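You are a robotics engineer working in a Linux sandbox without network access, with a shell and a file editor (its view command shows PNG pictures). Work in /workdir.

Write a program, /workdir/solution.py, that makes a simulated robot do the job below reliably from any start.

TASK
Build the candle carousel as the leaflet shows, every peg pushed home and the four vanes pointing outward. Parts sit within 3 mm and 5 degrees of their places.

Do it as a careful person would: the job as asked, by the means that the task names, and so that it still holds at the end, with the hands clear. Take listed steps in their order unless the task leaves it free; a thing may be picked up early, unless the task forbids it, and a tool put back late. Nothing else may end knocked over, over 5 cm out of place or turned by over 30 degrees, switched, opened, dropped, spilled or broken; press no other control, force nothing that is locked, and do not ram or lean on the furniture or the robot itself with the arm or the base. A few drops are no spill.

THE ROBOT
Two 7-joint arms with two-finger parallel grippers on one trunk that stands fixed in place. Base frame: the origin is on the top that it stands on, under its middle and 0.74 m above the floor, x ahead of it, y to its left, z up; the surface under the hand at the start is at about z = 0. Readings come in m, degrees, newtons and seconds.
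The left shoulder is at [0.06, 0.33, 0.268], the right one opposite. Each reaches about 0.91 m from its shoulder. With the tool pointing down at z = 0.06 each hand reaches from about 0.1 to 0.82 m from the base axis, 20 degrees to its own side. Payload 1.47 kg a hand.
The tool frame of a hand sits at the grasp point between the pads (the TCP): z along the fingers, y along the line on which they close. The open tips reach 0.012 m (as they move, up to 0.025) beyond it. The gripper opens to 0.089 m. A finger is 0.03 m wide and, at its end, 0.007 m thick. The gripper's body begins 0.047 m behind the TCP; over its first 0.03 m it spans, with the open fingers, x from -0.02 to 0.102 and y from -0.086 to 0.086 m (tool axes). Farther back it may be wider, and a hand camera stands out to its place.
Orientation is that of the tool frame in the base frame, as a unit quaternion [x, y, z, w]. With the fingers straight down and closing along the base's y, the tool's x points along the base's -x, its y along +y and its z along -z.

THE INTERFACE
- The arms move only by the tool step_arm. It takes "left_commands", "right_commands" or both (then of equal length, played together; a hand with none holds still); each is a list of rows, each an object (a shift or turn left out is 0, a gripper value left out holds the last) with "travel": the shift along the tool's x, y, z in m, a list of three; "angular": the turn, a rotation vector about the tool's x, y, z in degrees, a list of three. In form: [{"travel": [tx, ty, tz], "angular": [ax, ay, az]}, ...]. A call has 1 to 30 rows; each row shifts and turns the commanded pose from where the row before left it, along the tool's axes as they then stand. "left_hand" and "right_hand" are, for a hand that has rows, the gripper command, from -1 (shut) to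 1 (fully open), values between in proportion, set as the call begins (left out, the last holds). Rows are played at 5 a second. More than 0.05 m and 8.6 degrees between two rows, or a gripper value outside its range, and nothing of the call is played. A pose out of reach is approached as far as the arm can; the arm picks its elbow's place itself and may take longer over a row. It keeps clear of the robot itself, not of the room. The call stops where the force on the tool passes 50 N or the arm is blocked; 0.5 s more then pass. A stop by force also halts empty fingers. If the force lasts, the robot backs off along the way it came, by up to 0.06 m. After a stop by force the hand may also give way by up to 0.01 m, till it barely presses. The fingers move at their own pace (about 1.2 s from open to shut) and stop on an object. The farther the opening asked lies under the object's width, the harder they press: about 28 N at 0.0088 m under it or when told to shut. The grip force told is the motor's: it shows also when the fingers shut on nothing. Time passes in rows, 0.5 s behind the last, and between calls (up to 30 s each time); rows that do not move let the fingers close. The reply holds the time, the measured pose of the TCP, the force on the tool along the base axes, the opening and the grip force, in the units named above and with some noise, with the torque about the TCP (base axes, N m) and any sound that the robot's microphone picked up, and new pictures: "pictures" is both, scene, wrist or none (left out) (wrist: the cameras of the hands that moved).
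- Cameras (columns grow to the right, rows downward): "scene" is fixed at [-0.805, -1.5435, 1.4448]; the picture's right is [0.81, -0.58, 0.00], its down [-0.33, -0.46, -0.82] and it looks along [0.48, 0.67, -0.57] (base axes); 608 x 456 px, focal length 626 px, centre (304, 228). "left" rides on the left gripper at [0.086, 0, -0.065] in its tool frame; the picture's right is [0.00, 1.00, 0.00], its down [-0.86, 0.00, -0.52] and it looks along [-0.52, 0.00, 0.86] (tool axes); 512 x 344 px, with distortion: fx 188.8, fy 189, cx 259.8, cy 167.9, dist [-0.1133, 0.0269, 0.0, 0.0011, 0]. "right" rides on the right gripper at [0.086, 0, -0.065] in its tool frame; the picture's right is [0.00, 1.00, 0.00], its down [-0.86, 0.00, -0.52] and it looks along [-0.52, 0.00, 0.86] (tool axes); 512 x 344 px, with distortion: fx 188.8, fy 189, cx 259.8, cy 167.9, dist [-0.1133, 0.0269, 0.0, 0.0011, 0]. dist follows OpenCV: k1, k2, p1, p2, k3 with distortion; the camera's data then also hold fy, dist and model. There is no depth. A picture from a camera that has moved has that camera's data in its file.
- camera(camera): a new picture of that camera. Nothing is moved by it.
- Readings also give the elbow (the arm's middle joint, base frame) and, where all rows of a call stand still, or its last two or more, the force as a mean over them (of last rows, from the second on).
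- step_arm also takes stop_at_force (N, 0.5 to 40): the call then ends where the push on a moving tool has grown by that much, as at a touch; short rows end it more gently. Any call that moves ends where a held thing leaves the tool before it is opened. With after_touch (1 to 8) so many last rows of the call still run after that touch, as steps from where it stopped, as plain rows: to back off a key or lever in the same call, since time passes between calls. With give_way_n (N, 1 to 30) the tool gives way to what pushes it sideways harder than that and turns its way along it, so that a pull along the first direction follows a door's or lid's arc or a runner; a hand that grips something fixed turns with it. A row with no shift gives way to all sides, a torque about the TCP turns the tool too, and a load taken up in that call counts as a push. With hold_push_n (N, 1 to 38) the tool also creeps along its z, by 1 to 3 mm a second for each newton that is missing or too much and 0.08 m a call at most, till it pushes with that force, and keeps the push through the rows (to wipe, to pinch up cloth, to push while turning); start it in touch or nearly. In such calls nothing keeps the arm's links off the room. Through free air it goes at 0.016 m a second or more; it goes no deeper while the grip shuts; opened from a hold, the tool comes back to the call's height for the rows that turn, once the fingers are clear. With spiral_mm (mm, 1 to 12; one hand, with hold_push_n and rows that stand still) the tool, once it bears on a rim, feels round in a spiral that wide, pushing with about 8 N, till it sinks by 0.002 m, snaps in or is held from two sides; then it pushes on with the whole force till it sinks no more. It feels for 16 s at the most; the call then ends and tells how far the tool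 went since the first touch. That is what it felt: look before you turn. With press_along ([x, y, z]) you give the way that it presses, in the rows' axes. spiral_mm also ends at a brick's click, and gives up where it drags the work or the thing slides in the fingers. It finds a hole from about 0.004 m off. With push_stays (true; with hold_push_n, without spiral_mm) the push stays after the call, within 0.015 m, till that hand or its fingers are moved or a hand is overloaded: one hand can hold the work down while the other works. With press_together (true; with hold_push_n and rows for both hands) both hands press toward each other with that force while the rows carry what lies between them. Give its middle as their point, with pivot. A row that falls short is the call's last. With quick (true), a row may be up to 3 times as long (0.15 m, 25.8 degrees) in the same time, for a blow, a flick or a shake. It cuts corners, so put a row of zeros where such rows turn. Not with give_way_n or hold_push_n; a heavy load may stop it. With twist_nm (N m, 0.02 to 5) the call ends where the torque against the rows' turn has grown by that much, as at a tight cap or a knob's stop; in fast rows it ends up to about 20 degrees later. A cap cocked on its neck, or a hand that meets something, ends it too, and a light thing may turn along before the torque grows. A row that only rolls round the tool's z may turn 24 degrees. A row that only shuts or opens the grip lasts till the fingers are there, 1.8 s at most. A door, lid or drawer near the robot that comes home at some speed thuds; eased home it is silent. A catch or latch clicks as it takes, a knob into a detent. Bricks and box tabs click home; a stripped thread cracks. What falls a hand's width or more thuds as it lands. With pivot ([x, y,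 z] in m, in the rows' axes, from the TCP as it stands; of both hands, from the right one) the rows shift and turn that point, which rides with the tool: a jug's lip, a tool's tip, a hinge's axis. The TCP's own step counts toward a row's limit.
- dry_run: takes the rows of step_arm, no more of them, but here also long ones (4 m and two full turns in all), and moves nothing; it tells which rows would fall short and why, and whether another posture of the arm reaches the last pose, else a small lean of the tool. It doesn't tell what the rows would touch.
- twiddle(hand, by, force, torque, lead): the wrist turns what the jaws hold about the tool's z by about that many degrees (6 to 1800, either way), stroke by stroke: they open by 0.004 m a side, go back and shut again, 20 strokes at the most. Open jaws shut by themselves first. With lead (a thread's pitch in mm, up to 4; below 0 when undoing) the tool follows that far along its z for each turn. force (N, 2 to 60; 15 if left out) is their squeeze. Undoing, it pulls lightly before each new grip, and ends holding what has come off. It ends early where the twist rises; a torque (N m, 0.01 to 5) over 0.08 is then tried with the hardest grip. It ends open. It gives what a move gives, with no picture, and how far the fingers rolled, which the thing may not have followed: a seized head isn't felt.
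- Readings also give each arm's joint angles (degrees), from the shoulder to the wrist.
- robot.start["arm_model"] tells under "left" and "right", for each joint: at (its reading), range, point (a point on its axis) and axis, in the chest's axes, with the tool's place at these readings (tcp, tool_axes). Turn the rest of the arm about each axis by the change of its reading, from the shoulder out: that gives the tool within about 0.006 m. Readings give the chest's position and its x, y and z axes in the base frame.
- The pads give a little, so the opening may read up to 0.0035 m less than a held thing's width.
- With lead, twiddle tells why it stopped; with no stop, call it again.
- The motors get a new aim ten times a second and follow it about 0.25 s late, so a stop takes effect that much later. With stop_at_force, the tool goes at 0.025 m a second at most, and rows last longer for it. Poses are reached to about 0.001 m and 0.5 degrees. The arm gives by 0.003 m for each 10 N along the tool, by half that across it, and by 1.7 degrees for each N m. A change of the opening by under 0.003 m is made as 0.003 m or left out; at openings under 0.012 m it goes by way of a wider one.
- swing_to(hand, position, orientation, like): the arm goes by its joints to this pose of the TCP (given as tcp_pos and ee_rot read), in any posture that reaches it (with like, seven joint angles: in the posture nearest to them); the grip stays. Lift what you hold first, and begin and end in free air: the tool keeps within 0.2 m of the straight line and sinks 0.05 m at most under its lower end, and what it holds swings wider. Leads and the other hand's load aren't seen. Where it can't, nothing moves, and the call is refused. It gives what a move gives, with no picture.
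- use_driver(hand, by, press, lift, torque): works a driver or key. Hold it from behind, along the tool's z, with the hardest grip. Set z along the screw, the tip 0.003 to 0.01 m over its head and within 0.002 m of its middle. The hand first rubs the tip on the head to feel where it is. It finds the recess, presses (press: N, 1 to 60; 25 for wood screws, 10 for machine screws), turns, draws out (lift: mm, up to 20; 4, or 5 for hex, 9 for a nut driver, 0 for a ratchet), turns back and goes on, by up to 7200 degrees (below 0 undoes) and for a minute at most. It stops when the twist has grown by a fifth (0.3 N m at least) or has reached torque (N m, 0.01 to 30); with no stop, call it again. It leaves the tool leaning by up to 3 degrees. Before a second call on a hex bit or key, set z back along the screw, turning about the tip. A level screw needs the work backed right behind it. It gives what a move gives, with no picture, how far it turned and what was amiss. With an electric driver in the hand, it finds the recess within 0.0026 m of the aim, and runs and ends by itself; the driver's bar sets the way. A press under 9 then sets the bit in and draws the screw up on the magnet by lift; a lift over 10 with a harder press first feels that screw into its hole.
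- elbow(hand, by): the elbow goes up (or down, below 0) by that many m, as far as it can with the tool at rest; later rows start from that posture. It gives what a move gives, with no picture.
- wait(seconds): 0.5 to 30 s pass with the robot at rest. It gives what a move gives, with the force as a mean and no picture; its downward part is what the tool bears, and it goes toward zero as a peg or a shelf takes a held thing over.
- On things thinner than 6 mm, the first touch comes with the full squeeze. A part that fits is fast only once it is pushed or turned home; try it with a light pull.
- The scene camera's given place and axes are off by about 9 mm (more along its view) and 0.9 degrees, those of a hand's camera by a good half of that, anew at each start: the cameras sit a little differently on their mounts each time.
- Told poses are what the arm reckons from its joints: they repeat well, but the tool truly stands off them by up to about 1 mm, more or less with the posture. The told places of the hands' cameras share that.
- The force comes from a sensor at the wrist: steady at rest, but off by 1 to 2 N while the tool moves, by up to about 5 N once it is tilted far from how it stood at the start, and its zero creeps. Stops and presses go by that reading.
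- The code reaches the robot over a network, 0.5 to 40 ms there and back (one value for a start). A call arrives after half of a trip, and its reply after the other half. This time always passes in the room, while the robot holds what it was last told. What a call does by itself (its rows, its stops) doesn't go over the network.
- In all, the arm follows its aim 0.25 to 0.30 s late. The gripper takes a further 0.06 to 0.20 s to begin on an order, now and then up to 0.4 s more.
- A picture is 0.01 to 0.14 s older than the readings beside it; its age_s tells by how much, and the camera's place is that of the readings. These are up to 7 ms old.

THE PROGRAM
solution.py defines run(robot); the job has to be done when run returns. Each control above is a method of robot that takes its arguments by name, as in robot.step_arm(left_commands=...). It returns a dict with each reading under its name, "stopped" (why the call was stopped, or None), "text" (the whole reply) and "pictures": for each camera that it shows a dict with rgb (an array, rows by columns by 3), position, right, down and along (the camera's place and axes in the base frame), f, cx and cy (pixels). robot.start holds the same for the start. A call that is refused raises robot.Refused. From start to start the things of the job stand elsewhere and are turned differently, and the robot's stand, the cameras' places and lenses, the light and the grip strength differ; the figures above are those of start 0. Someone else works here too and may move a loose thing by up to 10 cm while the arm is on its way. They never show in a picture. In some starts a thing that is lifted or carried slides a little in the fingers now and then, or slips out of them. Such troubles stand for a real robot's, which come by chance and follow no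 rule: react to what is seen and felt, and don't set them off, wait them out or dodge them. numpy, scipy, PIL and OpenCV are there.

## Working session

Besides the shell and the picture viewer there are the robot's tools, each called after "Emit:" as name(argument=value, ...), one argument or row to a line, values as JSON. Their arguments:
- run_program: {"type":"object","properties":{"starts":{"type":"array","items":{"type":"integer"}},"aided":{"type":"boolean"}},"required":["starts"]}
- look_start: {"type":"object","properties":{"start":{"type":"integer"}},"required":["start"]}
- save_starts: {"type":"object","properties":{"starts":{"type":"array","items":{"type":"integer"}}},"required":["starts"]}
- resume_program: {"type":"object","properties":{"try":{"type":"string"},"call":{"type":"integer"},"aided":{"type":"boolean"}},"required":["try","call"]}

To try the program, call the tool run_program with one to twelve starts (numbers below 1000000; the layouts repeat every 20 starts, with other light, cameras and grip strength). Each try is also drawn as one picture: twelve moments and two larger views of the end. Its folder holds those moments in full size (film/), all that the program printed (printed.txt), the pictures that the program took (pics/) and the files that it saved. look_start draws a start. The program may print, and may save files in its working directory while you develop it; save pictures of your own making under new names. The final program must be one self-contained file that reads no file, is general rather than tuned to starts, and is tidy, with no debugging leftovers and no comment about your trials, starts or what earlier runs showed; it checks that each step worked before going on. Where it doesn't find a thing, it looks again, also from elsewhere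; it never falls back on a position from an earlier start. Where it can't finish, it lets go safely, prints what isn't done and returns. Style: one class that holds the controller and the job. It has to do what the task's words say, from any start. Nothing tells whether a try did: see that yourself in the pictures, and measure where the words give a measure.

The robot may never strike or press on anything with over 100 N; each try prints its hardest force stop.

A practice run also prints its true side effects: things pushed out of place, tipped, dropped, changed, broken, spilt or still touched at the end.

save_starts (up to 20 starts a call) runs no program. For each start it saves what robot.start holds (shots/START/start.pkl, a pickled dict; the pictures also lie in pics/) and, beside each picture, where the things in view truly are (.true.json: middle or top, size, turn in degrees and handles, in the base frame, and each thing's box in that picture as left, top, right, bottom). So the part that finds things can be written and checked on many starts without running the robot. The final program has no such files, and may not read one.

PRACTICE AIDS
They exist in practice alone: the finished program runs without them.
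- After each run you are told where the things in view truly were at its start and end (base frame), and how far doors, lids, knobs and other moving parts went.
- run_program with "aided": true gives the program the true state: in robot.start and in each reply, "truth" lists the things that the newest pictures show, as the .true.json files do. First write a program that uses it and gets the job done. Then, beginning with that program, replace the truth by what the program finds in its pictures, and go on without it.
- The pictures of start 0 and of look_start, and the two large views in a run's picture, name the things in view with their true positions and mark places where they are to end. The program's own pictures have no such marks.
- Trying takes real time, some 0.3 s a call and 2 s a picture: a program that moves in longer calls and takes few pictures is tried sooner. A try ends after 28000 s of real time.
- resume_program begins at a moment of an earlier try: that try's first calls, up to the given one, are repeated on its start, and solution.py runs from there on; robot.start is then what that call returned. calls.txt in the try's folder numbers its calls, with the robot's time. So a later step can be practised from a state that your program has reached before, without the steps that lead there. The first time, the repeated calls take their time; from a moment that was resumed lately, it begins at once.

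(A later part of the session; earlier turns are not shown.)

```bash
cd /workdir && cat src/e_find.py src/f_plan.py
```

```text
# ------------------------------------------------------------------ searching

NEAR = (4, 4, 1.5, 2, 2, 5)


def gather(views, known, stuffs, low, high, cell):
    """For a grid of places, how well the views agree that each stuff is there (from -1 to 1).

    A view has no say where a known thing hides the place or shows the same stuff behind it.
    """
    grid = np.stack(np.meshgrid(*[np.arange(a, b, cell, np.float32) for a, b in zip(low, high)], indexing="ij"), -1)
    places = grid.reshape(-1, 3)
    votes, voters = np.zeros((2, len(stuffs), len(places)), np.float32)
    for view in views:
        rays = pixel_rays(view.lens, view.image.shape[:2])[::2, ::2]
        hit = cast(staged(view, known), rays.reshape(-1, 3))
        depth = ndimage.minimum_filter(hit.depth.reshape(rays.shape[:2]), 3)
        alike = [ndimage.maximum_filter(hit.stuff.reshape(rays.shape[:2]) == stuff, 3) for stuff in stuffs]
        pose = np.float32(inverse(camera_pose(view)))
        points = places @ pose[:3, :3].T + pose[:3, 3]
        pixels = project(view, points)
        seen = np.flatnonzero(within(view, pixels))
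        column, row = (pixels[seen] / 2 + 0.5).astype(int).T
        distance = np.linalg.norm(points[seen], axis=1)
        say = (distance < depth[row, column] + 4) * np.minimum(250 / distance, 1.5)
        for k, stuff in enumerate(stuffs):
            vote = 2 * colour_at(view, stuff, pixels[seen]) - 1
            weight = say * ~(alike[k][row, column] & (vote > -0.6))
            votes[k, seen] += weight * vote
            voters[k, seen] += weight
    return (votes / (voters + 0.7)).reshape(-1, *grid.shape[:3])


def probes(kind, rest):
    """Points on a resting part and just outside it, with their stuffs and signed weights."""
    shape = kind.model
    eyes = carry(inverse(rest), [carry(turn("z", 60 * k), (shape.radius + 150, 0, 400)) for k in range(6)])
    points, normals, stuffs = skin(shape, eyes, int(40 + shape.radius))
    outer = points + 5 * normals
    clear = clearance(shape, np.eye(4), outer) > 4
    return (carry(rest, np.vstack([points - normals, outer[clear]])), np.r_[stuffs, stuffs[clear]],
            np.float32([1 / len(points)] * len(points) + [-0.5 / clear.sum()] * clear.sum()))


def guesses(views, known, kind, centre, span):
    """Rough poses of a kind of part near a place: the best for each attitude and for each spot."""
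    cell, margin = kind.cell, kind.model.radius + 3 * kind.cell
    stuffs = sorted(set(kind.model.stuff) - {STEEL})
    low = np.r_[np.asarray(centre[:2]) - span - margin, 0]
    high = np.r_[np.asarray(centre[:2]) + span + margin, kind.ceiling]
    evidence = np.pad(gather(views, known, stuffs, low, high, cell), ((0, 0), (0, 0), (0, 0), (0, 1)))
    promise = ndimage.uniform_filter(evidence[stuffs.index(kind.stuff)].max(2).clip(0) ** 2, int(0.4 * margin / cell))
    border = int(margin / cell)
    seeds = 2 * np.argwhere(promise[border:-border:2, border:-border:2] > 0.04) + border
    seeds = seeds[np.argsort(-promise[tuple(seeds.T)])[:600]]
    if not len(seeds):
        return []
    strides = np.array(evidence.strides) // evidence.itemsize
    yaws, levels = np.arange(0, 360, kind.yaw_step), np.array(kind.levels)
    scores = np.zeros((len(kind.rests), len(yaws), len(seeds), len(levels)))
    for rest, table in zip(kind.rests, scores):
        points, stuff, weight = probes(kind, rest)
        layer = np.searchsorted(stuffs, stuff).clip(0, len(stuffs) - 1) * strides[0]
        up = np.rint((points[:, 2] + levels[:, None]) / cell).astype(int).clip(0, evidence.shape[3] - 1)
        for k, yaw in enumerate(yaws):
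            across = np.rint(carry(turn("z", yaw), points)[:, :2] / cell).astype(int) @ strides[1:3]
            table[k] = evidence.ravel()[(seeds @ strides[1:3])[:, None, None] + (layer + across + up)] @ weight
    poses, least = [], max(0.6 * scores.max(), 0.05)
    while scores.max() > least and len(poses) < 12:
        rest, yaw, seed, level = np.unravel_index(scores.argmax(), scores.shape)
        poses.append(shift(*(low[:2] + cell * seeds[seed]), levels[level]) @ turn("z", yaws[yaw]) @ kind.rests[rest])
        spot = np.linalg.norm(seeds - seeds[seed], axis=1) * cell < 0.5 * margin
        scores[rest][:, spot] = 0
        scores[:, :, spot] *= 0.93
    return poses


def weigh(views, known, thing):
    """Gives a fitted thing its merit: the edges and pixels that it explains, less those it contradicts."""
    gain = right = total = 0
    for view in views:
        pixels = project(view, carry(in_camera(view, thing), thing.model.points))
        pixels = pixels[within(view, pixels)].astype(int)
        if len(pixels):
            (left, top), (last, bottom) = pixels.min(0), pixels.max(0)
            step = 1 + int(np.sqrt((last - left) * (bottom - top)) / 110)
            window = np.s_[top:bottom + 2:step, left:last + 2:step]
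            rays = pixel_rays(view.lens, view.image.shape[:2])[window].reshape(-1, 3)
            own = cast([(thing.model, in_camera(view, thing))], rays)
            covered = np.flatnonzero(own.owner == 0)
            behind = cast(staged(view, known), rays[covered])
            shows = own.depth[covered] < behind.depth
            stuff = own.stuff[covered][shows]
            match = view.looks[(slice(None), *window)].reshape(HAND + 1, -1)[stuff, covered[shows]] / 255
            gain += ((2 * match - 1) * (behind.stuff[shows] != stuff)).sum() * step ** 2
            right, total = right + match.sum(), total + len(match)
    thing.colour = right / max(total, 20)
    thing.merit = (2 * thing.score - 1) * thing.shown + gain / 4


def best_views(views, known, thing, count):
    """The views that show most of a thing."""
    shown = [visible_edges(view, [thing] + known, 0).weight.sum() for view in views]
    return [views[k] for k in np.argsort(shown)[::-1][:count] if shown[k] > 5]


def try_pose(views, known, kind, pose, reaches=(6, 4, 2.5, 1.5), spread=None):
    thing = make_thing(kind, pose)
    fit(views, known + [thing], [free(thing, kind.spread if spread is None else spread)], reaches)
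    weigh(views, known, thing)
    return thing


def convincing(thing):
    return bool(thing) and thing.score > 0.42 and thing.colour > 0.55 and thing.shown > 12


def likeliest(things):
    return max(things, key=lambda thing: thing.merit, default=None)


def among_twins(views, known, thing):
    """The best of a fitted thing and the poses in which it would look much the same."""
    return likeliest([try_pose(views, known, thing.kind, thing.pose @ twin, (4, 2.5, 1.5))
                      for twin in [np.eye(4)] + thing.kind.twins])


def search(views, known, kind, centre, span):
    """The best match for one more part of a kind near a place, or None."""
    tried = []
    for pose in guesses(views, known, kind, centre, span):
        tried.append(try_pose(best_views(views, known, make_thing(kind, pose), 3), known, kind, pose))
    best = likeliest(tried)
    return best and among_twins(best_views(views, known, best, 4), known, best)


# ------------------------------------------------------------------ planning

BACK = 60.0
WRIST_LENGTH = 270.0


def bearings(hand, poses):
    """For tool poses: their tilt vectors, the yaw at which the wrist is centred, and the wrist's turn from there."""
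    along = poses[:, :3, 2]
    tilts = unit(np.cross(-Z, along)) * np.degrees(np.arccos(np.clip(-along[:, 2:], -1, 1)))
    level = Rotation.from_rotvec(-tilts, degrees=True).apply(poses[:, :3, 0])
    centre = heading((poses[:, :3, 3] - WRIST_LENGTH * along - hand.shoulder).T) + 180 - 9 * hand.side
    return tilts, centre, wrap(heading(-level.T) - centre)


def strain(hand, poses):
    """How awkward tool poses are for an arm: tilted, at the end of the wrist's turn, too near or too far."""
    tilts, _, twist = bearings(hand, poses)
    reach = np.linalg.norm((poses[:, :3, 3] - WRIST_LENGTH * poses[:, :3, 2] - hand.shoulder)[:, :2], axis=1)
    return (np.linalg.norm(tilts, axis=1) / 20) ** 2 + (np.abs(twist) / 150) ** 2 + (np.maximum(np.abs(twist) - 135, 0) / 8) ** 2 \
        + (np.maximum(210 - reach, 0) / 18) ** 2 + (np.maximum(reach - 420, 0) / 70) ** 2


def line(start, goal, pitch, angle):
    """Poses along the straight way to a goal, at most a pitch and an angle apart."""
    count = int(max(apart(start, goal) / (pitch, angle))) + 1
    twist = to_twist(inverse(start) @ goal)
    return [start @ from_twist(twist * (k + 1) / count) for k in range(count)]


def sweep(hand, start, goal, pitch, angle):
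    """Like line, from the hand's present attitude, but turning the way round that the wrist can."""
    tilts, centre, twist = bearings(hand, np.array([start, goal]))
    if min(abs(twist[0]), abs(hand.roll)) > 125 and twist[0] * hand.roll * hand.side < 0:
        twist[0] -= 360 * np.sign(twist[0])
    a, b = np.c_[[start[:3, 3], goal[:3, 3]], tilts, centre + twist]
    count = int(max(np.linalg.norm((b - a)[:3]) / pitch, (np.linalg.norm((b - a)[3:6]) + abs(b[6] - a[6])) / angle)) + 1
    return [from_twist(way[:6]) @ turn("z", way[6]) @ DOWN for way in np.linspace(a, b, count + 1)[1:]]


def backed(pose, distance=BACK):
    return pose @ shift(z=-distance)


def withdrawal(pose):
    return [backed(pose, distance) for distance in (0, 12, 26, 42, BACK)]


def room(obstacles, poses, points):
    """Least distance between obstacles and points that ride through poses."""
    spots = np.vstack([carry(pose, points) for pose in poses])
    low, high = spots.min(0) - 30, spots.max(0) + 30
    least = 30.0
    for shape, pose in obstacles:
        middle = carry(pose, shape.middle)
        if np.linalg.norm(middle - middle.clip(low, high)) < shape.radius:
            least = min(least, clearance(shape, pose, spots).min())
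    return least


def crowding(obstacles, poses, opening, least=0.8):
    """Cost of the hand's nearness to obstacles at poses, or None where it would touch them."""
    tips, body = hand_points(opening)
    gap = room(obstacles, poses, tips)
    space = room(obstacles, poses, body) if gap > least else 0
    return 8 * np.exp(-gap / 2.5) + 12 * np.exp((4 - space) / 6) if space > 4 else None


def grasp_cost(obstacles, shape, pose, option):
    """Cost of closing on a part at option.pose, or None where there is no room; sets option.opening."""
    width = option.grasp.width
    if room([(shape, pose)], [option.pose], hand_points(width + 3)[0]) < 1 or crowding(obstacles, [option.pose], width) is None:
        return None
    for extra, cost in ((18, 0), (12, 2), (8, 5)):
        option.opening = max(width + extra, 13)
        way = withdrawal(option.pose)
        crowded = crowding(obstacles, way, option.opening)
        if crowded is not None and crowding([(shape, pose)], way, option.opening) is not None:
            return cost + crowded
    return None


def grasp_options(thing, grasps, floor=-np.inf):
    """All tool poses for grasps of a thing, but those that take the hand under a floor level."""
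    pose = thing.pose
    if thing.kind.folds == ROUND:
        pose = pose @ turn("z", heading(pose[2, :3] if 20 < lean(pose) < 160 else pose[0, :3]))
    for grasp in grasps:
        poses = pose @ thing.kind.symmetries @ grasp.pose
        lowest = (poses[:, 2, :3] @ hand_corners(grasp.width + 8).T).min(1) + poses[:, 2, 3]
        yield grasp, poses[lowest > floor]


def cheapest(options, *tests, patience=4000):
    """The option of least cost.  Each test adds to an option's cost or rules it out, and is run only when needed."""
    heap = [(option.cost, k, 0) for k, option in enumerate(options)]
    heapq.heapify(heap)
    while heap and patience > 0:
        cost, k, passed = heapq.heappop(heap)
        if passed == len(tests):
            options[k].cost = cost
            return options[k]
        extra = tests[passed](options[k])
        patience -= 10 ** passed
        if extra is not None:
            heapq.heappush(heap, (cost + extra, k, passed + 1))
    return None
```

```bash
cd /workdir && cat -n src/g_job.py | sed -n 1,300p
```

```text
     1	
     2	
     3	# ------------------------------------------------------------------ the job
     4	
     5	Setback = RuntimeError
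     6	MOST_SETBACKS = 25
     7	# Camera places (x, y to the hand's own side) and yaws from which the whole board is seen.
     8	SURVEY = [(230, 170, 0), (300, 0, 90), (330, 200, 180), (330, 230, 270)]
     9	SECOND_SURVEY = [(200, 60, 45), (300, 150, 135), (380, 100, 215), (230, 260, 290)]
    10	
    11	
    12	class CarouselBuilder:
    13	    """Controls the two arms and builds the carousel."""
    14	
    15	    def __init__(self, robot):
    16	        self.robot = robot
    17	        self.hands = [Record(name=name, side=side, shoulder=np.array([60, 330 * side, 268]), mount=MOUNT,
    18	                             offset=np.eye(4), load=None, grasp=None, calibrated=False)
    19	                      for name, side in (("left", 1), ("right", -1))]
    20	        self.things = []
    21	        self.surveys = self.setbacks = 0
    22	        self.random = np.random.default_rng(0)
    23	        self.note(robot.start)
    24	
    25	    # -------------------------------------------------------------- moving
    26	
    27	    def note(self, reply):
    28	        for hand in self.hands:
    29	            if hand.name + "_tcp_pos" in reply:
    30	                hand.told = shift(*1000 * np.array(reply[hand.name + "_tcp_pos"]))
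    31	                hand.told[:3, :3] = Rotation.from_quat(reply[hand.name + "_ee_rot"]).as_matrix()
    32	                hand.pose = hand.told @ hand.offset
    33	                hand.force = np.array(reply[hand.name + "_ft_force"], float)
    34	                hand.opening = 1000 * reply[hand.name + "_gripper_width"]
    35	                hand.roll = reply[hand.name + "_joint angles"][6]
    36	
    37	    def other(self, hand):
    38	        return self.hands[hand is self.hands[0]]
    39	
    40	    @staticmethod
    41	    def rows(hand, poses):
    42	        told = [hand.told] + [pose @ inverse(hand.offset) for pose in poses]
    43	        twists = [to_twist(inverse(a) @ b) for a, b in zip(told, told[1:])]
    44	        return [{"travel": (twist[:3] / 1000).tolist(), "angular": twist[3:].tolist()} for twist in twists]
    45	
    46	    def play(self, hand, poses, rest=1, **options):
    47	        """Takes the tool through poses and lets it rest for some rows."""
    48	        rows = self.rows(hand, poses) + [{"travel": [0, 0, 0]}] * rest
    49	        for first in range(0, len(rows), 30):
    50	            reply = self.robot.step_arm(**{hand.name + "_commands": rows[first:first + 30]}, **options)
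    51	            self.note(reply)
    52	            if reply["stopped"]:
    53	                raise Setback(f"the {hand.name} hand was stopped: {reply['stopped']}")
    54	        if hand.load and hand.opening < hand.grasp.width / 2 - 1:
    55	            raise Setback(f"the {hand.load.kind.name} has left the fingers")
    56	        return reply
    57	
    58	    def follow(self, hand, poses, **options):
    59	        self.play(hand, poses, **options)
    60	        if (apart(hand.pose, poses[-1]) > (8, 4)).any():
    61	            raise Setback(f"the {hand.name} hand fell short of its aim")
    62	
    63	    def glide(self, hand, goal, pitch=20, **options):
    64	        self.follow(hand, line(hand.pose, goal, pitch, 6), **options)
    65	
    66	    def settle(self, hand, goal):
    67	        """Brings the tool to a pose as exactly as the arm can."""
    68	        for _ in range(4):
    69	            if (apart(hand.pose, goal) < (0.25, 0.15)).all():
    70	                break
    71	            self.glide(hand, goal, 10, rest=2)
    72	
    73	    def grip(self, hand, opening):
    74	        self.play(hand, [], **{hand.name + "_hand": float(np.clip(2 * opening / WIDE_OPEN - 1, -1, 1))})
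    75	
    76	    def other_hand_things(self, hand):
    77	        """The other hand and its load, as things that stand in the room."""
    78	        other = self.other(hand)
    79	        solids = hand_solids(other.opening, BODY) + ([(other.load.model, other.load.pose)] if other.load else [])
    80	        return [Record(model=shape, pose=other.pose @ pose, held=False) for shape, pose in solids]
    81	
    82	    def obstacles(self, hand=None, but=None):
    83	        """What a hand has to keep clear of; without a hand, what stands on the table."""
    84	        things = self.things + (self.other_hand_things(hand) if hand else [])
    85	        return [(STAND, np.eye(4))] + [(BEYOND, board.pose) for board in self.all("board")] + \
    86	               [(thing.model, thing.pose) for thing in things if thing is not but]
    87	
    88	    def route(self, hand, goal, obstacles, opening, load=None):
    89	        """Legs up, across and down to a goal, at the lowest height that clears everything; or None."""
    90	        points = np.vstack(hand_points(round(opening)) + ((carry(load.pose, load.model.points[::4]),) if load else ()))
    91	        for height in np.arange(max(hand.pose[2, 3], goal[2, 3], 0 if load else 250), 480, 25):
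    92	            start, end = (shift(z=height - pose[2, 3]) @ pose for pose in (hand.pose, goal))
    93	            if room(obstacles, [start] + sweep(hand, start, end, 20, 10), points) > 18:
    94	                return (start, end, goal) if room(obstacles, line(end, goal, 15, 10), points) > 0.8 else None
    95	        return None
    96	
    97	    def reaches(self, hand, corners, *more):
    98	        """Whether the arm can follow a route and go on through more poses."""
    99	        if corners is None:
   100	            return False
   101	        poses = [corners[0], *sweep(hand, *corners[:2], 200, 35), corners[2], *more]
   102	        return "every row is in reach" in self.robot.dry_run(**{hand.name + "_commands": self.rows(hand, poses)})["text"]
   103	
   104	    def travel(self, hand, goal):
   105	        corners = self.route(hand, goal, self.obstacles(hand), hand.opening, hand.load)
   106	        if corners is None:
   107	            raise Setback(f"the {hand.name} hand has no free way")
   108	        start, end, goal = corners
   109	        if apart(hand.pose, start)[0] > 3:
   110	            self.glide(hand, start, 30)
   111	        self.follow(hand, sweep(hand, hand.pose, end, 36 if hand.load else 46, 8))
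   112	        if apart(hand.pose, goal)[0] > 1:
   113	            self.glide(hand, goal, 30)
   114	
   115	    def park(self, hand):
   116	        goal = shift(230, 440 * hand.side, 390) @ turn("z", 130 * hand.side) @ DOWN
   117	        if apart(hand.pose, goal)[0] > 20:
   118	            self.travel(hand, goal)
   119	
   120	    # -------------------------------------------------------------- looking
   121	
   122	    def look(self, hand):
   123	        """A picture from a hand's camera.  Its told place also tells the tool's pose better than the joints do."""
   124	        picture = self.play(hand, [], pictures="wrist")["pictures"][hand.name]
   125	        camera = shift(*1000 * np.array(picture["position"]))
   126	        camera[:3, :3] = np.array([picture["right"], picture["down"], picture["along"]]).T
   127	        hand.pose = rigid(camera) @ inverse(MOUNT)
   128	        hand.offset = inverse(hand.told) @ hand.pose
   129	        lens = (picture["f"], picture["fy"], picture["cx"], picture["cy"], *picture["dist"])
   130	        return make_view(picture["rgb"], lens, hand.pose, hand, hand.opening)
   131	
   132	    def look_open(self, hand):
   133	        """A picture with the fingers out of the way, where there is room for that."""
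   134	        if crowding(self.obstacles(hand), [hand.pose], WIDE_OPEN, 6) is not None:
   135	            self.grip(hand, WIDE_OPEN)
   136	        return self.look(hand)
   137	
   138	    def all(self, name):
   139	        return [thing for thing in self.things if thing.kind.name == name]
   140	
   141	    def survey(self):
   142	        """Looks over the whole board with the free hands and brings every thing's pose up to date."""
   143	        views = []
   144	        for hand in self.hands:
   145	            if not hand.load:
   146	                self.park(self.other(hand))
   147	                for x, y, yaw in (SURVEY, SECOND_SURVEY)[self.surveys % 2]:
   148	                    camera = shift(x, y * hand.side, 355) @ turn("z", yaw * hand.side) @ turn("y", 15) @ DOWN
   149	                    self.travel(hand, camera @ shift(*-MOUNT[:3, 3]))
   150	                    views.append(self.look_open(hand) if hand.opening < 80 else self.look(hand))
   151	        self.surveys += 1
   152	        self.find_board_and_base(views)
   153	        self.find_parts(views)
   154	
   155	    def find_board_and_base(self, views):
   156	        """Finds the two large things and calibrates the cameras on them."""
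   157	        parts = [thing for thing in self.things if thing.kind.name in ORDER]
   158	        mounts = [free_mount(hand) for hand in self.hands if not hand.calibrated]
   159	        kind = KINDS["board"]
   160	        for pose in [board.pose for board in self.all("board")] + guesses(views, [], kind, (320, 0), 130)[:3]:
   161	            board = make_thing(kind, pose)
   162	            for slot in mounts:
   163	                slot.holder.mount = MOUNT
   164	            fit(views, [board] + parts, [free(board, kind.spread)] + mounts, (14, 10, 7, 5, 3, 2) if mounts else (7, 4, 2))
   165	            if board.score > 0.5:
   166	                break
   167	        else:
   168	            raise Setback("the board is not in sight")
   169	        former, kind = self.all("base"), KINDS["base"]
   170	        base = former and try_pose(views, [board] + parts, kind, former[0].pose)
   171	        if not convincing(base):
   172	            base = search(views, [board], kind, board.pose[:3, 3], np.array([200, 350]))
   173	        if not convincing(base):
   174	            raise Setback("the base is not in sight")
   175	        if former:
   176	            base.pose = min((base.pose @ half for half in turns("z", 0, 180)), key=lambda pose: apart(pose, former[0].pose)[1])
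   177	        for part in parts:
   178	            if part.home:
   179	                part.pose = base.pose @ inverse(former[0].pose) @ part.pose
   180	        self.things = [board, base] + parts
   181	        fit(views, self.things, [free(board, board.kind.spread), free(base, kind.spread, riders=self.mounted())]
   182	            + mounts + [free_view(view) for view in views], (3, 2, 1.5))
   183	        base.surveyed = base.pose
   184	        for hand in self.hands:
   185	            hand.calibrated = True
   186	
   187	    def find_parts(self, views):
   188	        """Keeps the parts that are where they were, and looks for the rest: in their seats and racks, then everywhere."""
   189	        for thing in self.things[2:]:
   190	            others = [other for other in self.things if other is not thing]
   191	            some = best_views(views, others, thing, 4)
   192	            again = try_pose(some, others, thing.kind, thing.pose, (4, 2.5, 1.5), NEAR)
   193	            if convincing(again):
   194	                thing.pose = again.pose
   195	            elif again.shown > 25 or not thing.home:
   196	                self.things = others
   197	        board = self.things[0]
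   198	        for kind in (KINDS[name] for name in ("candle", "vane", "spindle", "pillar")):
   199	            for pose in [board.pose @ rack for rack in kind.racks] + [seat.pose for seat in self.free_seats(kind)]:
   200	                if self.missing(kind):
   201	                    some = best_views(views, self.things, make_thing(kind, pose), 4)
   202	                    self.admit(try_pose(some, self.things, kind, pose, (3, 2, 1.5), (1, 1, 1, 2, 2, 3)))
   203	        for kind in (KINDS[name] for name in ("hub", "yoke", "spindle", "vane", "pillar", "candle")):
   204	            while self.missing(kind) and self.admit(search(
   205	                    views, self.things, kind, board.pose[:3, 3] - (80, 0, 0), np.array([240, 420]))):
   206	                pass
   207	        for thing in self.things[2:]:
   208	            thing.home = self.is_seated(thing)
   209	
   210	    def missing(self, kind):
   211	        held = [hand for hand in self.hands if hand.load and hand.load.kind is kind]
   212	        return len(self.all(kind.name)) + len(held) < kind.count
   213	
   214	    def admit(self, thing):
   215	        """Adds a find to the things if the pictures bear it out and nothing else is in its place."""
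   216	        if not convincing(thing):
   217	            return False
   218	        middle = carry(thing.pose, thing.model.middle)
   219	        if any(np.linalg.norm(carry(twin.pose, twin.model.middle) - middle) < 6 for twin in self.all(thing.kind.name)):
   220	            return False
   221	        self.things.append(thing)
   222	        return True
   223	
   224	    def sight_load(self, hand, view):
   225	        """Measures how a part sits in the fingers, where it may have slid or swung."""
   226	        load = hand.load
   227	        site = carry(load.pose, hand.site)
   228	
   229	        def attempt(pose, slide=0, swing=0):
   230	            trial = make_thing(load.kind, shift(*site + slide * Z) @ turn("y", swing) @ shift(*-site) @ pose, True)
   231	            slot = free(trial, (3, 0.7, 5, 1.5, 8, 1.5), site, load.pose)
   232	            fit([view], self.things + [trial], [slot], (7, 4, 2.5, 1.5))
   233	            weigh([view], self.things, trial)
   234	            return trial
   235	
   236	        def worth(trial):
   237	            return trial.score * min(trial.colour, 0.75)
   238	
   239	        best = attempt(load.pose)
   240	        if not convincing(best):
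   241	            best = max((attempt(load.pose, slide, swing) for slide in (0, 15) for swing in (-45, -22, 0, 22, 45)), key=worth)
   242	        for _ in range(4):
   243	            rival = max((attempt(best.pose, *move) for move in ((-6, 0), (7, 0), (0, -10), (0, 10))), key=worth)
   244	            if worth(rival) < worth(best) + 0.025:
   245	                break
   246	            best = rival
   247	        if not convincing(best):
   248	            raise Setback(f"the {load.kind.name} is not seen in the fingers")
   249	        load.pose = best.pose
   250	
   251	    def sight_carousel(self, view, extra=()):
   252	        """Measures where the base and what is mounted on it stand for one picture."""
   253	        base, scene = self.things[1], self.things + list(extra)
   254	        fit([view], scene, [free(base, (4, 4, 1.5, 0.3, 0.3, 2), prior=base.surveyed, riders=self.mounted())], (6, 4, 2.5, 1.5))
   255	        if base.shown > 60 and base.score < 0.4:
   256	            raise Setback("the base is not where it was")
   257	        for thing in self.mounted():
   258	            if thing.kind.name in ("spindle", "hub"):
   259	                self.sight_seated(view, scene, thing)
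   260	
   261	    def sight_seated(self, view, scene, thing):
   262	        seat = self.nearest_seat(thing.kind, thing.pose)
   263	        fit([view], scene, [free(thing, thing.kind.play, seat.foot, seat.pose)], (8, 5, 3, 2, 1.5))
   264	
   265	    # -------------------------------------------------------------- seats
   266	
   267	    def mounted(self):
   268	        return [thing for thing in self.things if thing.home]
   269	
   270	    def seats(self, kind):
   271	        """A kind's seats: on the base, or on the mounted hub for vanes."""
   272	        parents = [hub for hub in self.all("hub") if hub.home] if kind.name == "vane" else self.all("base")
   273	        return [Record(pose=parent.pose @ seat, foot=carry(parent.pose, seat[:3, 3])) for parent in parents for seat in kind.seats]
   274	
   275	    def free_seats(self, kind):
   276	        taken = [self.nearest_seat(kind, thing.pose) for thing in self.all(kind.name) if thing.home]
   277	        return [seat for seat in self.seats(kind) if all(np.linalg.norm(seat.foot - other.foot) > 1 for other in taken)]
   278	
   279	    def nearest_seat(self, kind, pose):
   280	        options = [Record(pose=seat.pose @ symmetry, foot=seat.foot) for seat in self.seats(kind) for symmetry in kind.symmetries]
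   281	        return min(options, key=lambda seat: np.linalg.norm((seat.pose - pose) * (30, 30, 30, 1)), default=None)
   282	
   283	    def is_seated(self, thing):
   284	        seat = self.nearest_seat(thing.kind, thing.pose)
   285	        if seat is None:
   286	            return False
   287	        error = to_twist(shift(*-seat.foot) @ thing.pose @ inverse(seat.pose) @ shift(*seat.foot))
   288	        return np.hypot(*error[:2]) < 3 and abs(error[2]) < 2.5 and lean(inverse(seat.pose) @ thing.pose) < 8
   289	
   290	    def undone(self):
   291	        """The steps that are still open, in the leaflet's order."""
   292	        return [name for name in ORDER if sum(thing.home for thing in self.all(name)) < KINDS[name].count]
   293	
   294	    # -------------------------------------------------------------- planning
   295	
   296	    def whim(self):
   297	        """A little chance in the costs after setbacks, so that a new try differs from the last."""
   298	        return self.random.random() * min(self.setbacks, 6)
   299	
   300	    def plan_seating(self, hand, load, grasp, but=None):
```

```bash
cd /workdir && cat -n src/g_job.py | sed -n 300,580p
```

```text
   300	    def plan_seating(self, hand, load, grasp, but=None):
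   301	        """The best tool pose for setting a held part into a free seat, or None."""
   302	        kind, obstacles, options = load.kind, self.obstacles(but=but), []
   303	        if not grasp.final:
   304	            return None
   305	        for seat in self.free_seats(kind):
   306	            outward = (seat.foot - self.things[1].pose[:3, 3]) * (1, 1, 0) * (kind.name != "vane")
   307	            poses = seat.pose @ kind.symmetries @ inverse(load.pose)
   308	            costs = strain(hand, poses) - 3 * poses[:, :3, 0] @ outward / max(np.linalg.norm(outward), 20)
   309	            options += [Record(pose=pose, cost=cost + self.whim()) for pose, cost in zip(poses, costs) if pose[2, 2] < -0.15]
   310	
   311	        def has_room(option):
   312	            hover = shift(z=kind.entry + kind.hover) @ option.pose
   313	            way = withdrawal(option.pose) + line(option.pose, hover, 15, 10) + [hover @ shift(y=kind.aside)]
   314	            return crowding(obstacles, way, grasp.width + 8, -1.5)
   315	
   316	        def in_reach(option):
   317	            hover = shift(z=kind.entry + kind.hover) @ option.pose
   318	            corners = self.route(hand, hover @ shift(y=kind.aside), obstacles, grasp.width, load)
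   319	            return 0 if self.reaches(hand, corners, hover, option.pose, backed(option.pose)) else None
   320	
   321	        return cheapest(options, has_room, in_reach, patience=250)
   322	
   323	    def plan_taking_over(self, load, grasp):
   324	        """The best final grasp for the other hand on a held part, with its pose in the giver's frame; or None."""
   325	        giver = hand_solids(grasp.width + 8, BODY)
   326	        options = [Record(grasp=other, pose=pose, cost=other.cost + (lean(other.pose @ DOWN) / 20) ** 2
   327	                          + (max(lean(pose) - 90, 0) / 30) ** 2 + self.whim())
   328	                   for other, poses in grasp_options(load, [other for other in load.kind.grasps if other.final])
   329	                   for pose in poses if lean(pose) > 60]
   330	        return cheapest(options, lambda option: grasp_cost(giver, load.model, load.pose, option), patience=40)
   331	
   332	    def plan_pick(self, kind):
   333	        """The best hand, loose part and grasp for the next step."""
   334	        options, onward = [], {}
   335	        for thing in self.all(kind.name):
   336	            floor = carry(thing.pose, thing.model.points)[:, 2].min()
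   337	            for grasp, poses in () if thing.home else grasp_options(thing, kind.grasps, floor):
   338	                poses = poses[poses[:, 2, 2] < -0.35]
   339	                later = (lean(grasp.pose @ DOWN) / 20) ** 2 if grasp.final else 20
   340	                for hand in self.hands if len(poses) else ():
   341	                    options += [Record(hand=hand, thing=thing, grasp=grasp, pose=pose, later=later,
   342	                                       cost=grasp.cost + later + cost + self.whim())
   343	                                for pose, cost in zip(poses, strain(hand, poses))]
   344	
   345	        def has_room(option):
   346	            return grasp_cost(self.obstacles(but=option.thing), kind.model, option.thing.pose, option)
   347	
   348	        def leads_on(option):
   349	            key = option.hand.name, id(option.grasp)
   350	            if key not in onward:
   351	                load = make_thing(kind, inverse(option.grasp.pose), True)
   352	                seating = self.plan_seating(option.hand, load, option.grasp, option.thing)
   353	                taking = seating is None and self.plan_taking_over(load, option.grasp)
   354	                onward[key] = seating.cost + 3 if seating else taking.cost + 20 if taking else None
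   355	            return onward[key] and max(onward[key] - option.later, 0)
   356	
   357	        def in_reach(option):
   358	            corners = self.route(option.hand, backed(option.pose), self.obstacles(), option.opening)
   359	            return 0 if self.reaches(option.hand, corners, option.pose, shift(z=BACK) @ option.pose) else None
   360	
   361	        return cheapest(options, has_room, leads_on, in_reach, patience=6000)
   362	
   363	    def plan_meeting(self, giver, taking):
   364	        """The giver's pose at which both arms can hand a part over."""
   365	        taker, options = self.other(giver), []
   366	        across = unit(taking.pose[:3, 2] - Z) * giver.side
   367	        frame = np.eye(4)
   368	        frame[:3, 1] = across
   369	        frame[:3, 2] = -unit(np.cross(across, np.cross(taking.pose[:3, 2] + Z + 0.01 * X, across)))
   370	        frame[:3, 0] = np.cross(frame[:3, 1], frame[:3, 2])
   371	        for x, height, yaw, spin in itertools.product((330, 400), (330, 390), (-25, 0, 25), range(-180, 180, 20)):
   372	            pose = shift(x, 0, height) @ turn("z", yaw) @ turn("y", spin) @ inverse(frame)
   373	            cost = strain(giver, pose[None])[0] + strain(taker, (pose @ taking.pose)[None])[0]
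   374	            options.append(Record(pose=pose, cost=cost + self.whim()))
   375	        obstacles = self.obstacles()
   376	
   377	        def has_room(option):
   378	            poses = withdrawal(option.pose) + withdrawal(option.pose @ taking.pose)
   379	            load = carry(giver.load.pose, giver.load.model.points[::4])
   380	            return crowding(obstacles, poses, WIDE_OPEN, 20) if room(obstacles, [option.pose], load) > 20 else None
   381	
   382	        def in_reach(option):
   383	            meet = option.pose @ taking.pose
   384	            corners = self.route(giver, option.pose, obstacles, giver.opening, giver.load)
   385	            return 0 if self.reaches(giver, corners, backed(option.pose)) and \
   386	                self.reaches(taker, self.route(taker, backed(meet), obstacles, taking.opening), meet) else None
   387	
   388	        return cheapest(options, has_room, in_reach, patience=500)
   389	
   390	    # -------------------------------------------------------------- handling
   391	
   392	    def take(self, hand, thing, plan, others):
   393	        """Looks at a part from close by, closes the hand on it and checks the grip."""
   394	        hold = inverse(thing.pose) @ plan.pose
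   395	        self.grip(hand, plan.opening)
   396	        self.travel(hand, backed(plan.pose))
   397	        for _ in range(3):
   398	            view = self.look_open(hand)
   399	            seen = try_pose([view], others, thing.kind, thing.pose, (8, 5, 3, 2, 1.5), NEAR)
   400	            if not convincing(seen):
   401	                raise Setback(f"the {thing.kind.name} is not where it was")
   402	            thing.pose, before = seen.pose, plan.pose
   403	            plan.pose = thing.pose @ hold
   404	            if (apart(before, plan.pose) < (5, 4)).all():
   405	                break
   406	            self.glide(hand, backed(plan.pose))
   407	        self.grip(hand, plan.opening)
   408	        self.glide(hand, backed(plan.pose, 20), stop_at_force=8)
   409	        self.settle(hand, backed(plan.pose, 20))
   410	        self.glide(hand, plan.pose, 3, stop_at_force=6)
   411	        self.settle(hand, plan.pose)
   412	        self.grip(hand, 0)
   413	        if not -4 < hand.opening - plan.grasp.width < 2.5:
   414	            found = hand.opening
   415	            self.grip(hand, plan.opening)
   416	            self.glide(hand, backed(hand.pose))
   417	            raise Setback(f"the fingers closed to {found:.1f} mm on the {thing.kind.name}")
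   418	        hand.load, hand.grasp = make_thing(thing.kind, inverse(hold), True), plan.grasp
   419	        hand.site = carry(inverse(hand.load.pose), carry(inverse(plan.grasp.pose), plan.grasp.site))
   420	
   421	    def let_go(self, hand):
   422	        """Opens the fingers a little and draws the hand back; gives the part as it was left."""
   423	        thing = make_thing(hand.load.kind, hand.pose @ hand.load.pose)
   424	        hand.load = None
   425	        self.grip(hand, max(hand.grasp.width + 9, 13))
   426	        self.glide(hand, backed(hand.pose), 8)
   427	        return thing
   428	
   429	    def pick(self, kind):
   430	        for hand in self.hands:
   431	            self.park(hand)
   432	        plan = self.plan_pick(kind)
   433	        if plan is None:
   434	            raise Setback(f"no {kind.name} is in sight that a hand can take")
   435	        hand, others = plan.hand, [thing for thing in self.things if thing is not plan.thing]
   436	        self.take(hand, plan.thing, plan, others)
   437	        self.things = others
   438	        self.glide(hand, shift(z=20 + kind.entry * plan.thing.home) @ hand.pose, 4)
   439	        self.glide(hand, shift(z=BACK - 20) @ hand.pose, 12)
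   440	
   441	    def hand_over(self, giver, taking):
   442	        taker = self.other(giver)
   443	        meeting = self.plan_meeting(giver, taking)
   444	        if meeting is None:
   445	            return self.set_down(giver)
   446	        self.travel(giver, meeting.pose)
   447	        self.sight_load(giver, self.look(giver))
   448	        taking = self.plan_taking_over(giver.load, giver.grasp)
   449	        if taking is None:
   450	            return self.set_down(giver)
   451	        taking.pose = giver.pose @ taking.pose
   452	        thing = make_thing(giver.load.kind, giver.pose @ giver.load.pose)
   453	        self.take(taker, thing, taking, self.things + self.other_hand_things(taker)[:-1])
   454	        self.let_go(giver)
   455	        self.park(giver)
   456	
   457	    def feed(self, hand, goal, entry, radius, to_bottom):
   458	        """Lowers the tool onto a goal, giving way to side forces and pecking round in a ring where the part bears on a rim."""
   459	        count, height = round(6 * radius / 0.9), entry + 2
   460	        for peck in [np.zeros(3)] + [carry(turn("z", 360 * k / count), radius * X) for k in range(count)]:
   461	            self.settle(hand, shift(*peck + height * Z) @ goal)
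   462	            zero, push = hand.force, np.zeros(3)
   463	            while push[2] < (6 if height < min(entry - 3, 9) else 3) and height > (-4 if to_bottom else 0):
   464	                give = np.clip(0.1 * push[:2], -0.5, 0.5) * (np.hypot(*push[:2]) > 1)
   465	                self.play(hand, [shift(*give, -2) @ hand.pose], rest=2)
   466	                push, height = hand.force - zero, hand.pose[2, 3] - goal[2, 3]
   467	            if height < 2.5:
   468	                self.play(hand, [shift(z=max(push[2] - 1, 0) / 3) @ hand.pose])
   469	                return push[2] > 2 or not to_bottom
   470	            self.play(hand, [shift(z=2.5 + push[2] / 3) @ hand.pose])
   471	            height += 2.5
   472	        return False
   473	
   474	    def seat(self, hand, plan):
   475	        """Lines a held part up with its seat by sight, lowers it in by feel and checks that it is home."""
   476	        load, kind = hand.load, hand.load.kind
   477	        target, lift = plan.pose @ load.pose, shift(z=kind.entry + kind.hover)
   478	        self.travel(hand, lift @ plan.pose @ shift(y=kind.aside))
   479	        for radius in (0.9, 1.7, 2.6):
   480	            for _ in range(3):
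   481	                view = self.look(hand)
   482	                self.sight_load(hand, view)
   483	                self.sight_carousel(view, [load])
   484	                seat = self.nearest_seat(kind, target)
   485	                target, goal = seat.pose, seat.pose @ inverse(load.pose)
   486	                if (apart(hand.pose, lift @ goal @ shift(y=kind.aside)) < (3, 1.5)).all():
   487	                    break
   488	                self.glide(hand, lift @ goal @ shift(y=kind.aside), 10)
   489	            stages = [(goal, kind.entry, radius, True)]
   490	            if kind.name in ("yoke", "hub"):
   491	                tip = carry(self.all("spindle")[0].pose, (0, 0, 180))
   492	                threaded = shift(*(tip - seat.foot)[:2], kind.entry - 8) @ goal
   493	                stages = [(threaded, 8, radius, False), (goal, kind.entry - 10, radius, True)]
   494	                self.glide(hand, shift(z=8 + kind.hover) @ threaded, 10)
   495	            if all(self.feed(hand, *stage) for stage in stages):
   496	                break
   497	            self.glide(hand, shift(z=(lift @ goal - hand.pose)[2, 3]) @ hand.pose, 4)
   498	            self.glide(hand, lift @ goal @ shift(y=kind.aside), 10)
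   499	        else:
   500	            raise Setback(f"the {kind.name} does not go into its seat")
   501	        thing = self.let_go(hand)
   502	        self.things.append(thing)
   503	        view = self.look_open(hand)
   504	        self.sight_carousel(view)
   505	        seat = self.nearest_seat(kind, target)
   506	        fit([view], self.things, [free(thing, (1, 1, 5, 4, 4, 10), seat.foot, seat.pose)], (8, 5, 3, 2, 1.5))
   507	        weigh([view], self.things[:-1], thing)
   508	        thing.home = convincing(thing) and self.is_seated(thing)
   509	        if not thing.home:
   510	            raise Setback(f"the {kind.name} is not home")
   511	        self.sight_seated(view, self.things, thing)
   512	
   513	    def set_down(self, hand):
   514	        """Puts a held part on a free spot of the felt."""
   515	        load, board, obstacles, options = hand.load, self.things[0], self.obstacles(), []
   516	        points = np.vstack(hand_points(hand.grasp.width + 9) + (carry(load.pose, load.model.points[::4]),))
   517	        upright = turn("z", 90) @ DOWN
   518	        for x, y, yaw in itertools.product(range(-120, 121, 30), range(-300, 301, 30), range(0, 360, 45)):
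   519	            pose = board.pose @ shift(x, y) @ turn("z", yaw) @ upright
   520	            pose = shift(z=FELT_LEVEL + 14 - carry(pose, points)[:, 2].min()) @ pose
   521	            options.append(Record(pose=pose, cost=strain(hand, pose[None])[0] + (x / 60) ** 2 + (y / 200) ** 2))
   522	        plan = cheapest(options, lambda option: 0 if room(obstacles, [option.pose], points) > 13.5 else None,
   523	                        lambda option: 0 if self.reaches(hand, self.route(hand, option.pose, obstacles, hand.opening, load)) else None)
   524	        if plan is None:
   525	            raise Setback(f"there is no room to put the {load.kind.name} down")
   526	        self.travel(hand, plan.pose)
   527	        self.feed(hand, shift(z=-14) @ plan.pose, 8, 0, True)
   528	        self.let_go(hand)
   529	        raise Setback(f"the {load.kind.name} was put down to be taken anew")
   530	
   531	    def deliver(self, hand):
   532	        """Takes a held part one step nearer to its seat."""
   533	        self.park(self.other(hand))
   534	        self.sight_load(hand, self.look(hand))
   535	        wanted = self.undone()[:1] == [hand.load.kind.name]
   536	        seating = wanted and self.plan_seating(hand, hand.load, hand.grasp)
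   537	        if seating:
   538	            return self.seat(hand, seating)
   539	        taking = wanted and self.plan_taking_over(hand.load, hand.grasp)
   540	        return self.hand_over(hand, taking) if taking else self.set_down(hand)
   541	
   542	    def recover(self):
   543	        """After a setback: lifts the hands clear and finds out what they still hold."""
   544	        for hand in self.hands:
   545	            if hand.load and hand.opening < hand.grasp.width / 2 - 1:
   546	                hand.load = None
   547	            if hand.pose[2, 3] < 300:
   548	                self.play(hand, line(hand.pose, shift(z=300 - hand.pose[2, 3]) @ hand.pose, 12, 6))
   549	
   550	    def build(self):
   551	        surveyed = False
   552	        while self.setbacks < MOST_SETBACKS:
   553	            try:
   554	                if not surveyed:
   555	                    self.recover()
   556	                    self.survey()
   557	                    if not self.undone():
   558	                        break
   559	                holder = next((hand for hand in self.hands if hand.load), None)
   560	                if holder:
   561	                    self.deliver(holder)
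   562	                else:
   563	                    self.pick(KINDS[self.undone()[0]])
   564	                surveyed = bool(self.undone())
   565	            except (Setback, self.robot.Refused) as why:
   566	                print(f"Setback: {why}.")
   567	                self.setbacks += 1
   568	                surveyed = False
   569	        for hand in self.hands:
   570	            self.park(hand)
   571	        print("Not done: " + ", ".join(self.undone()) + "." if self.undone() else "The carousel is built.")
   572	
   573	
   574	def run(robot):
   575	    CarouselBuilder(robot).build()
```

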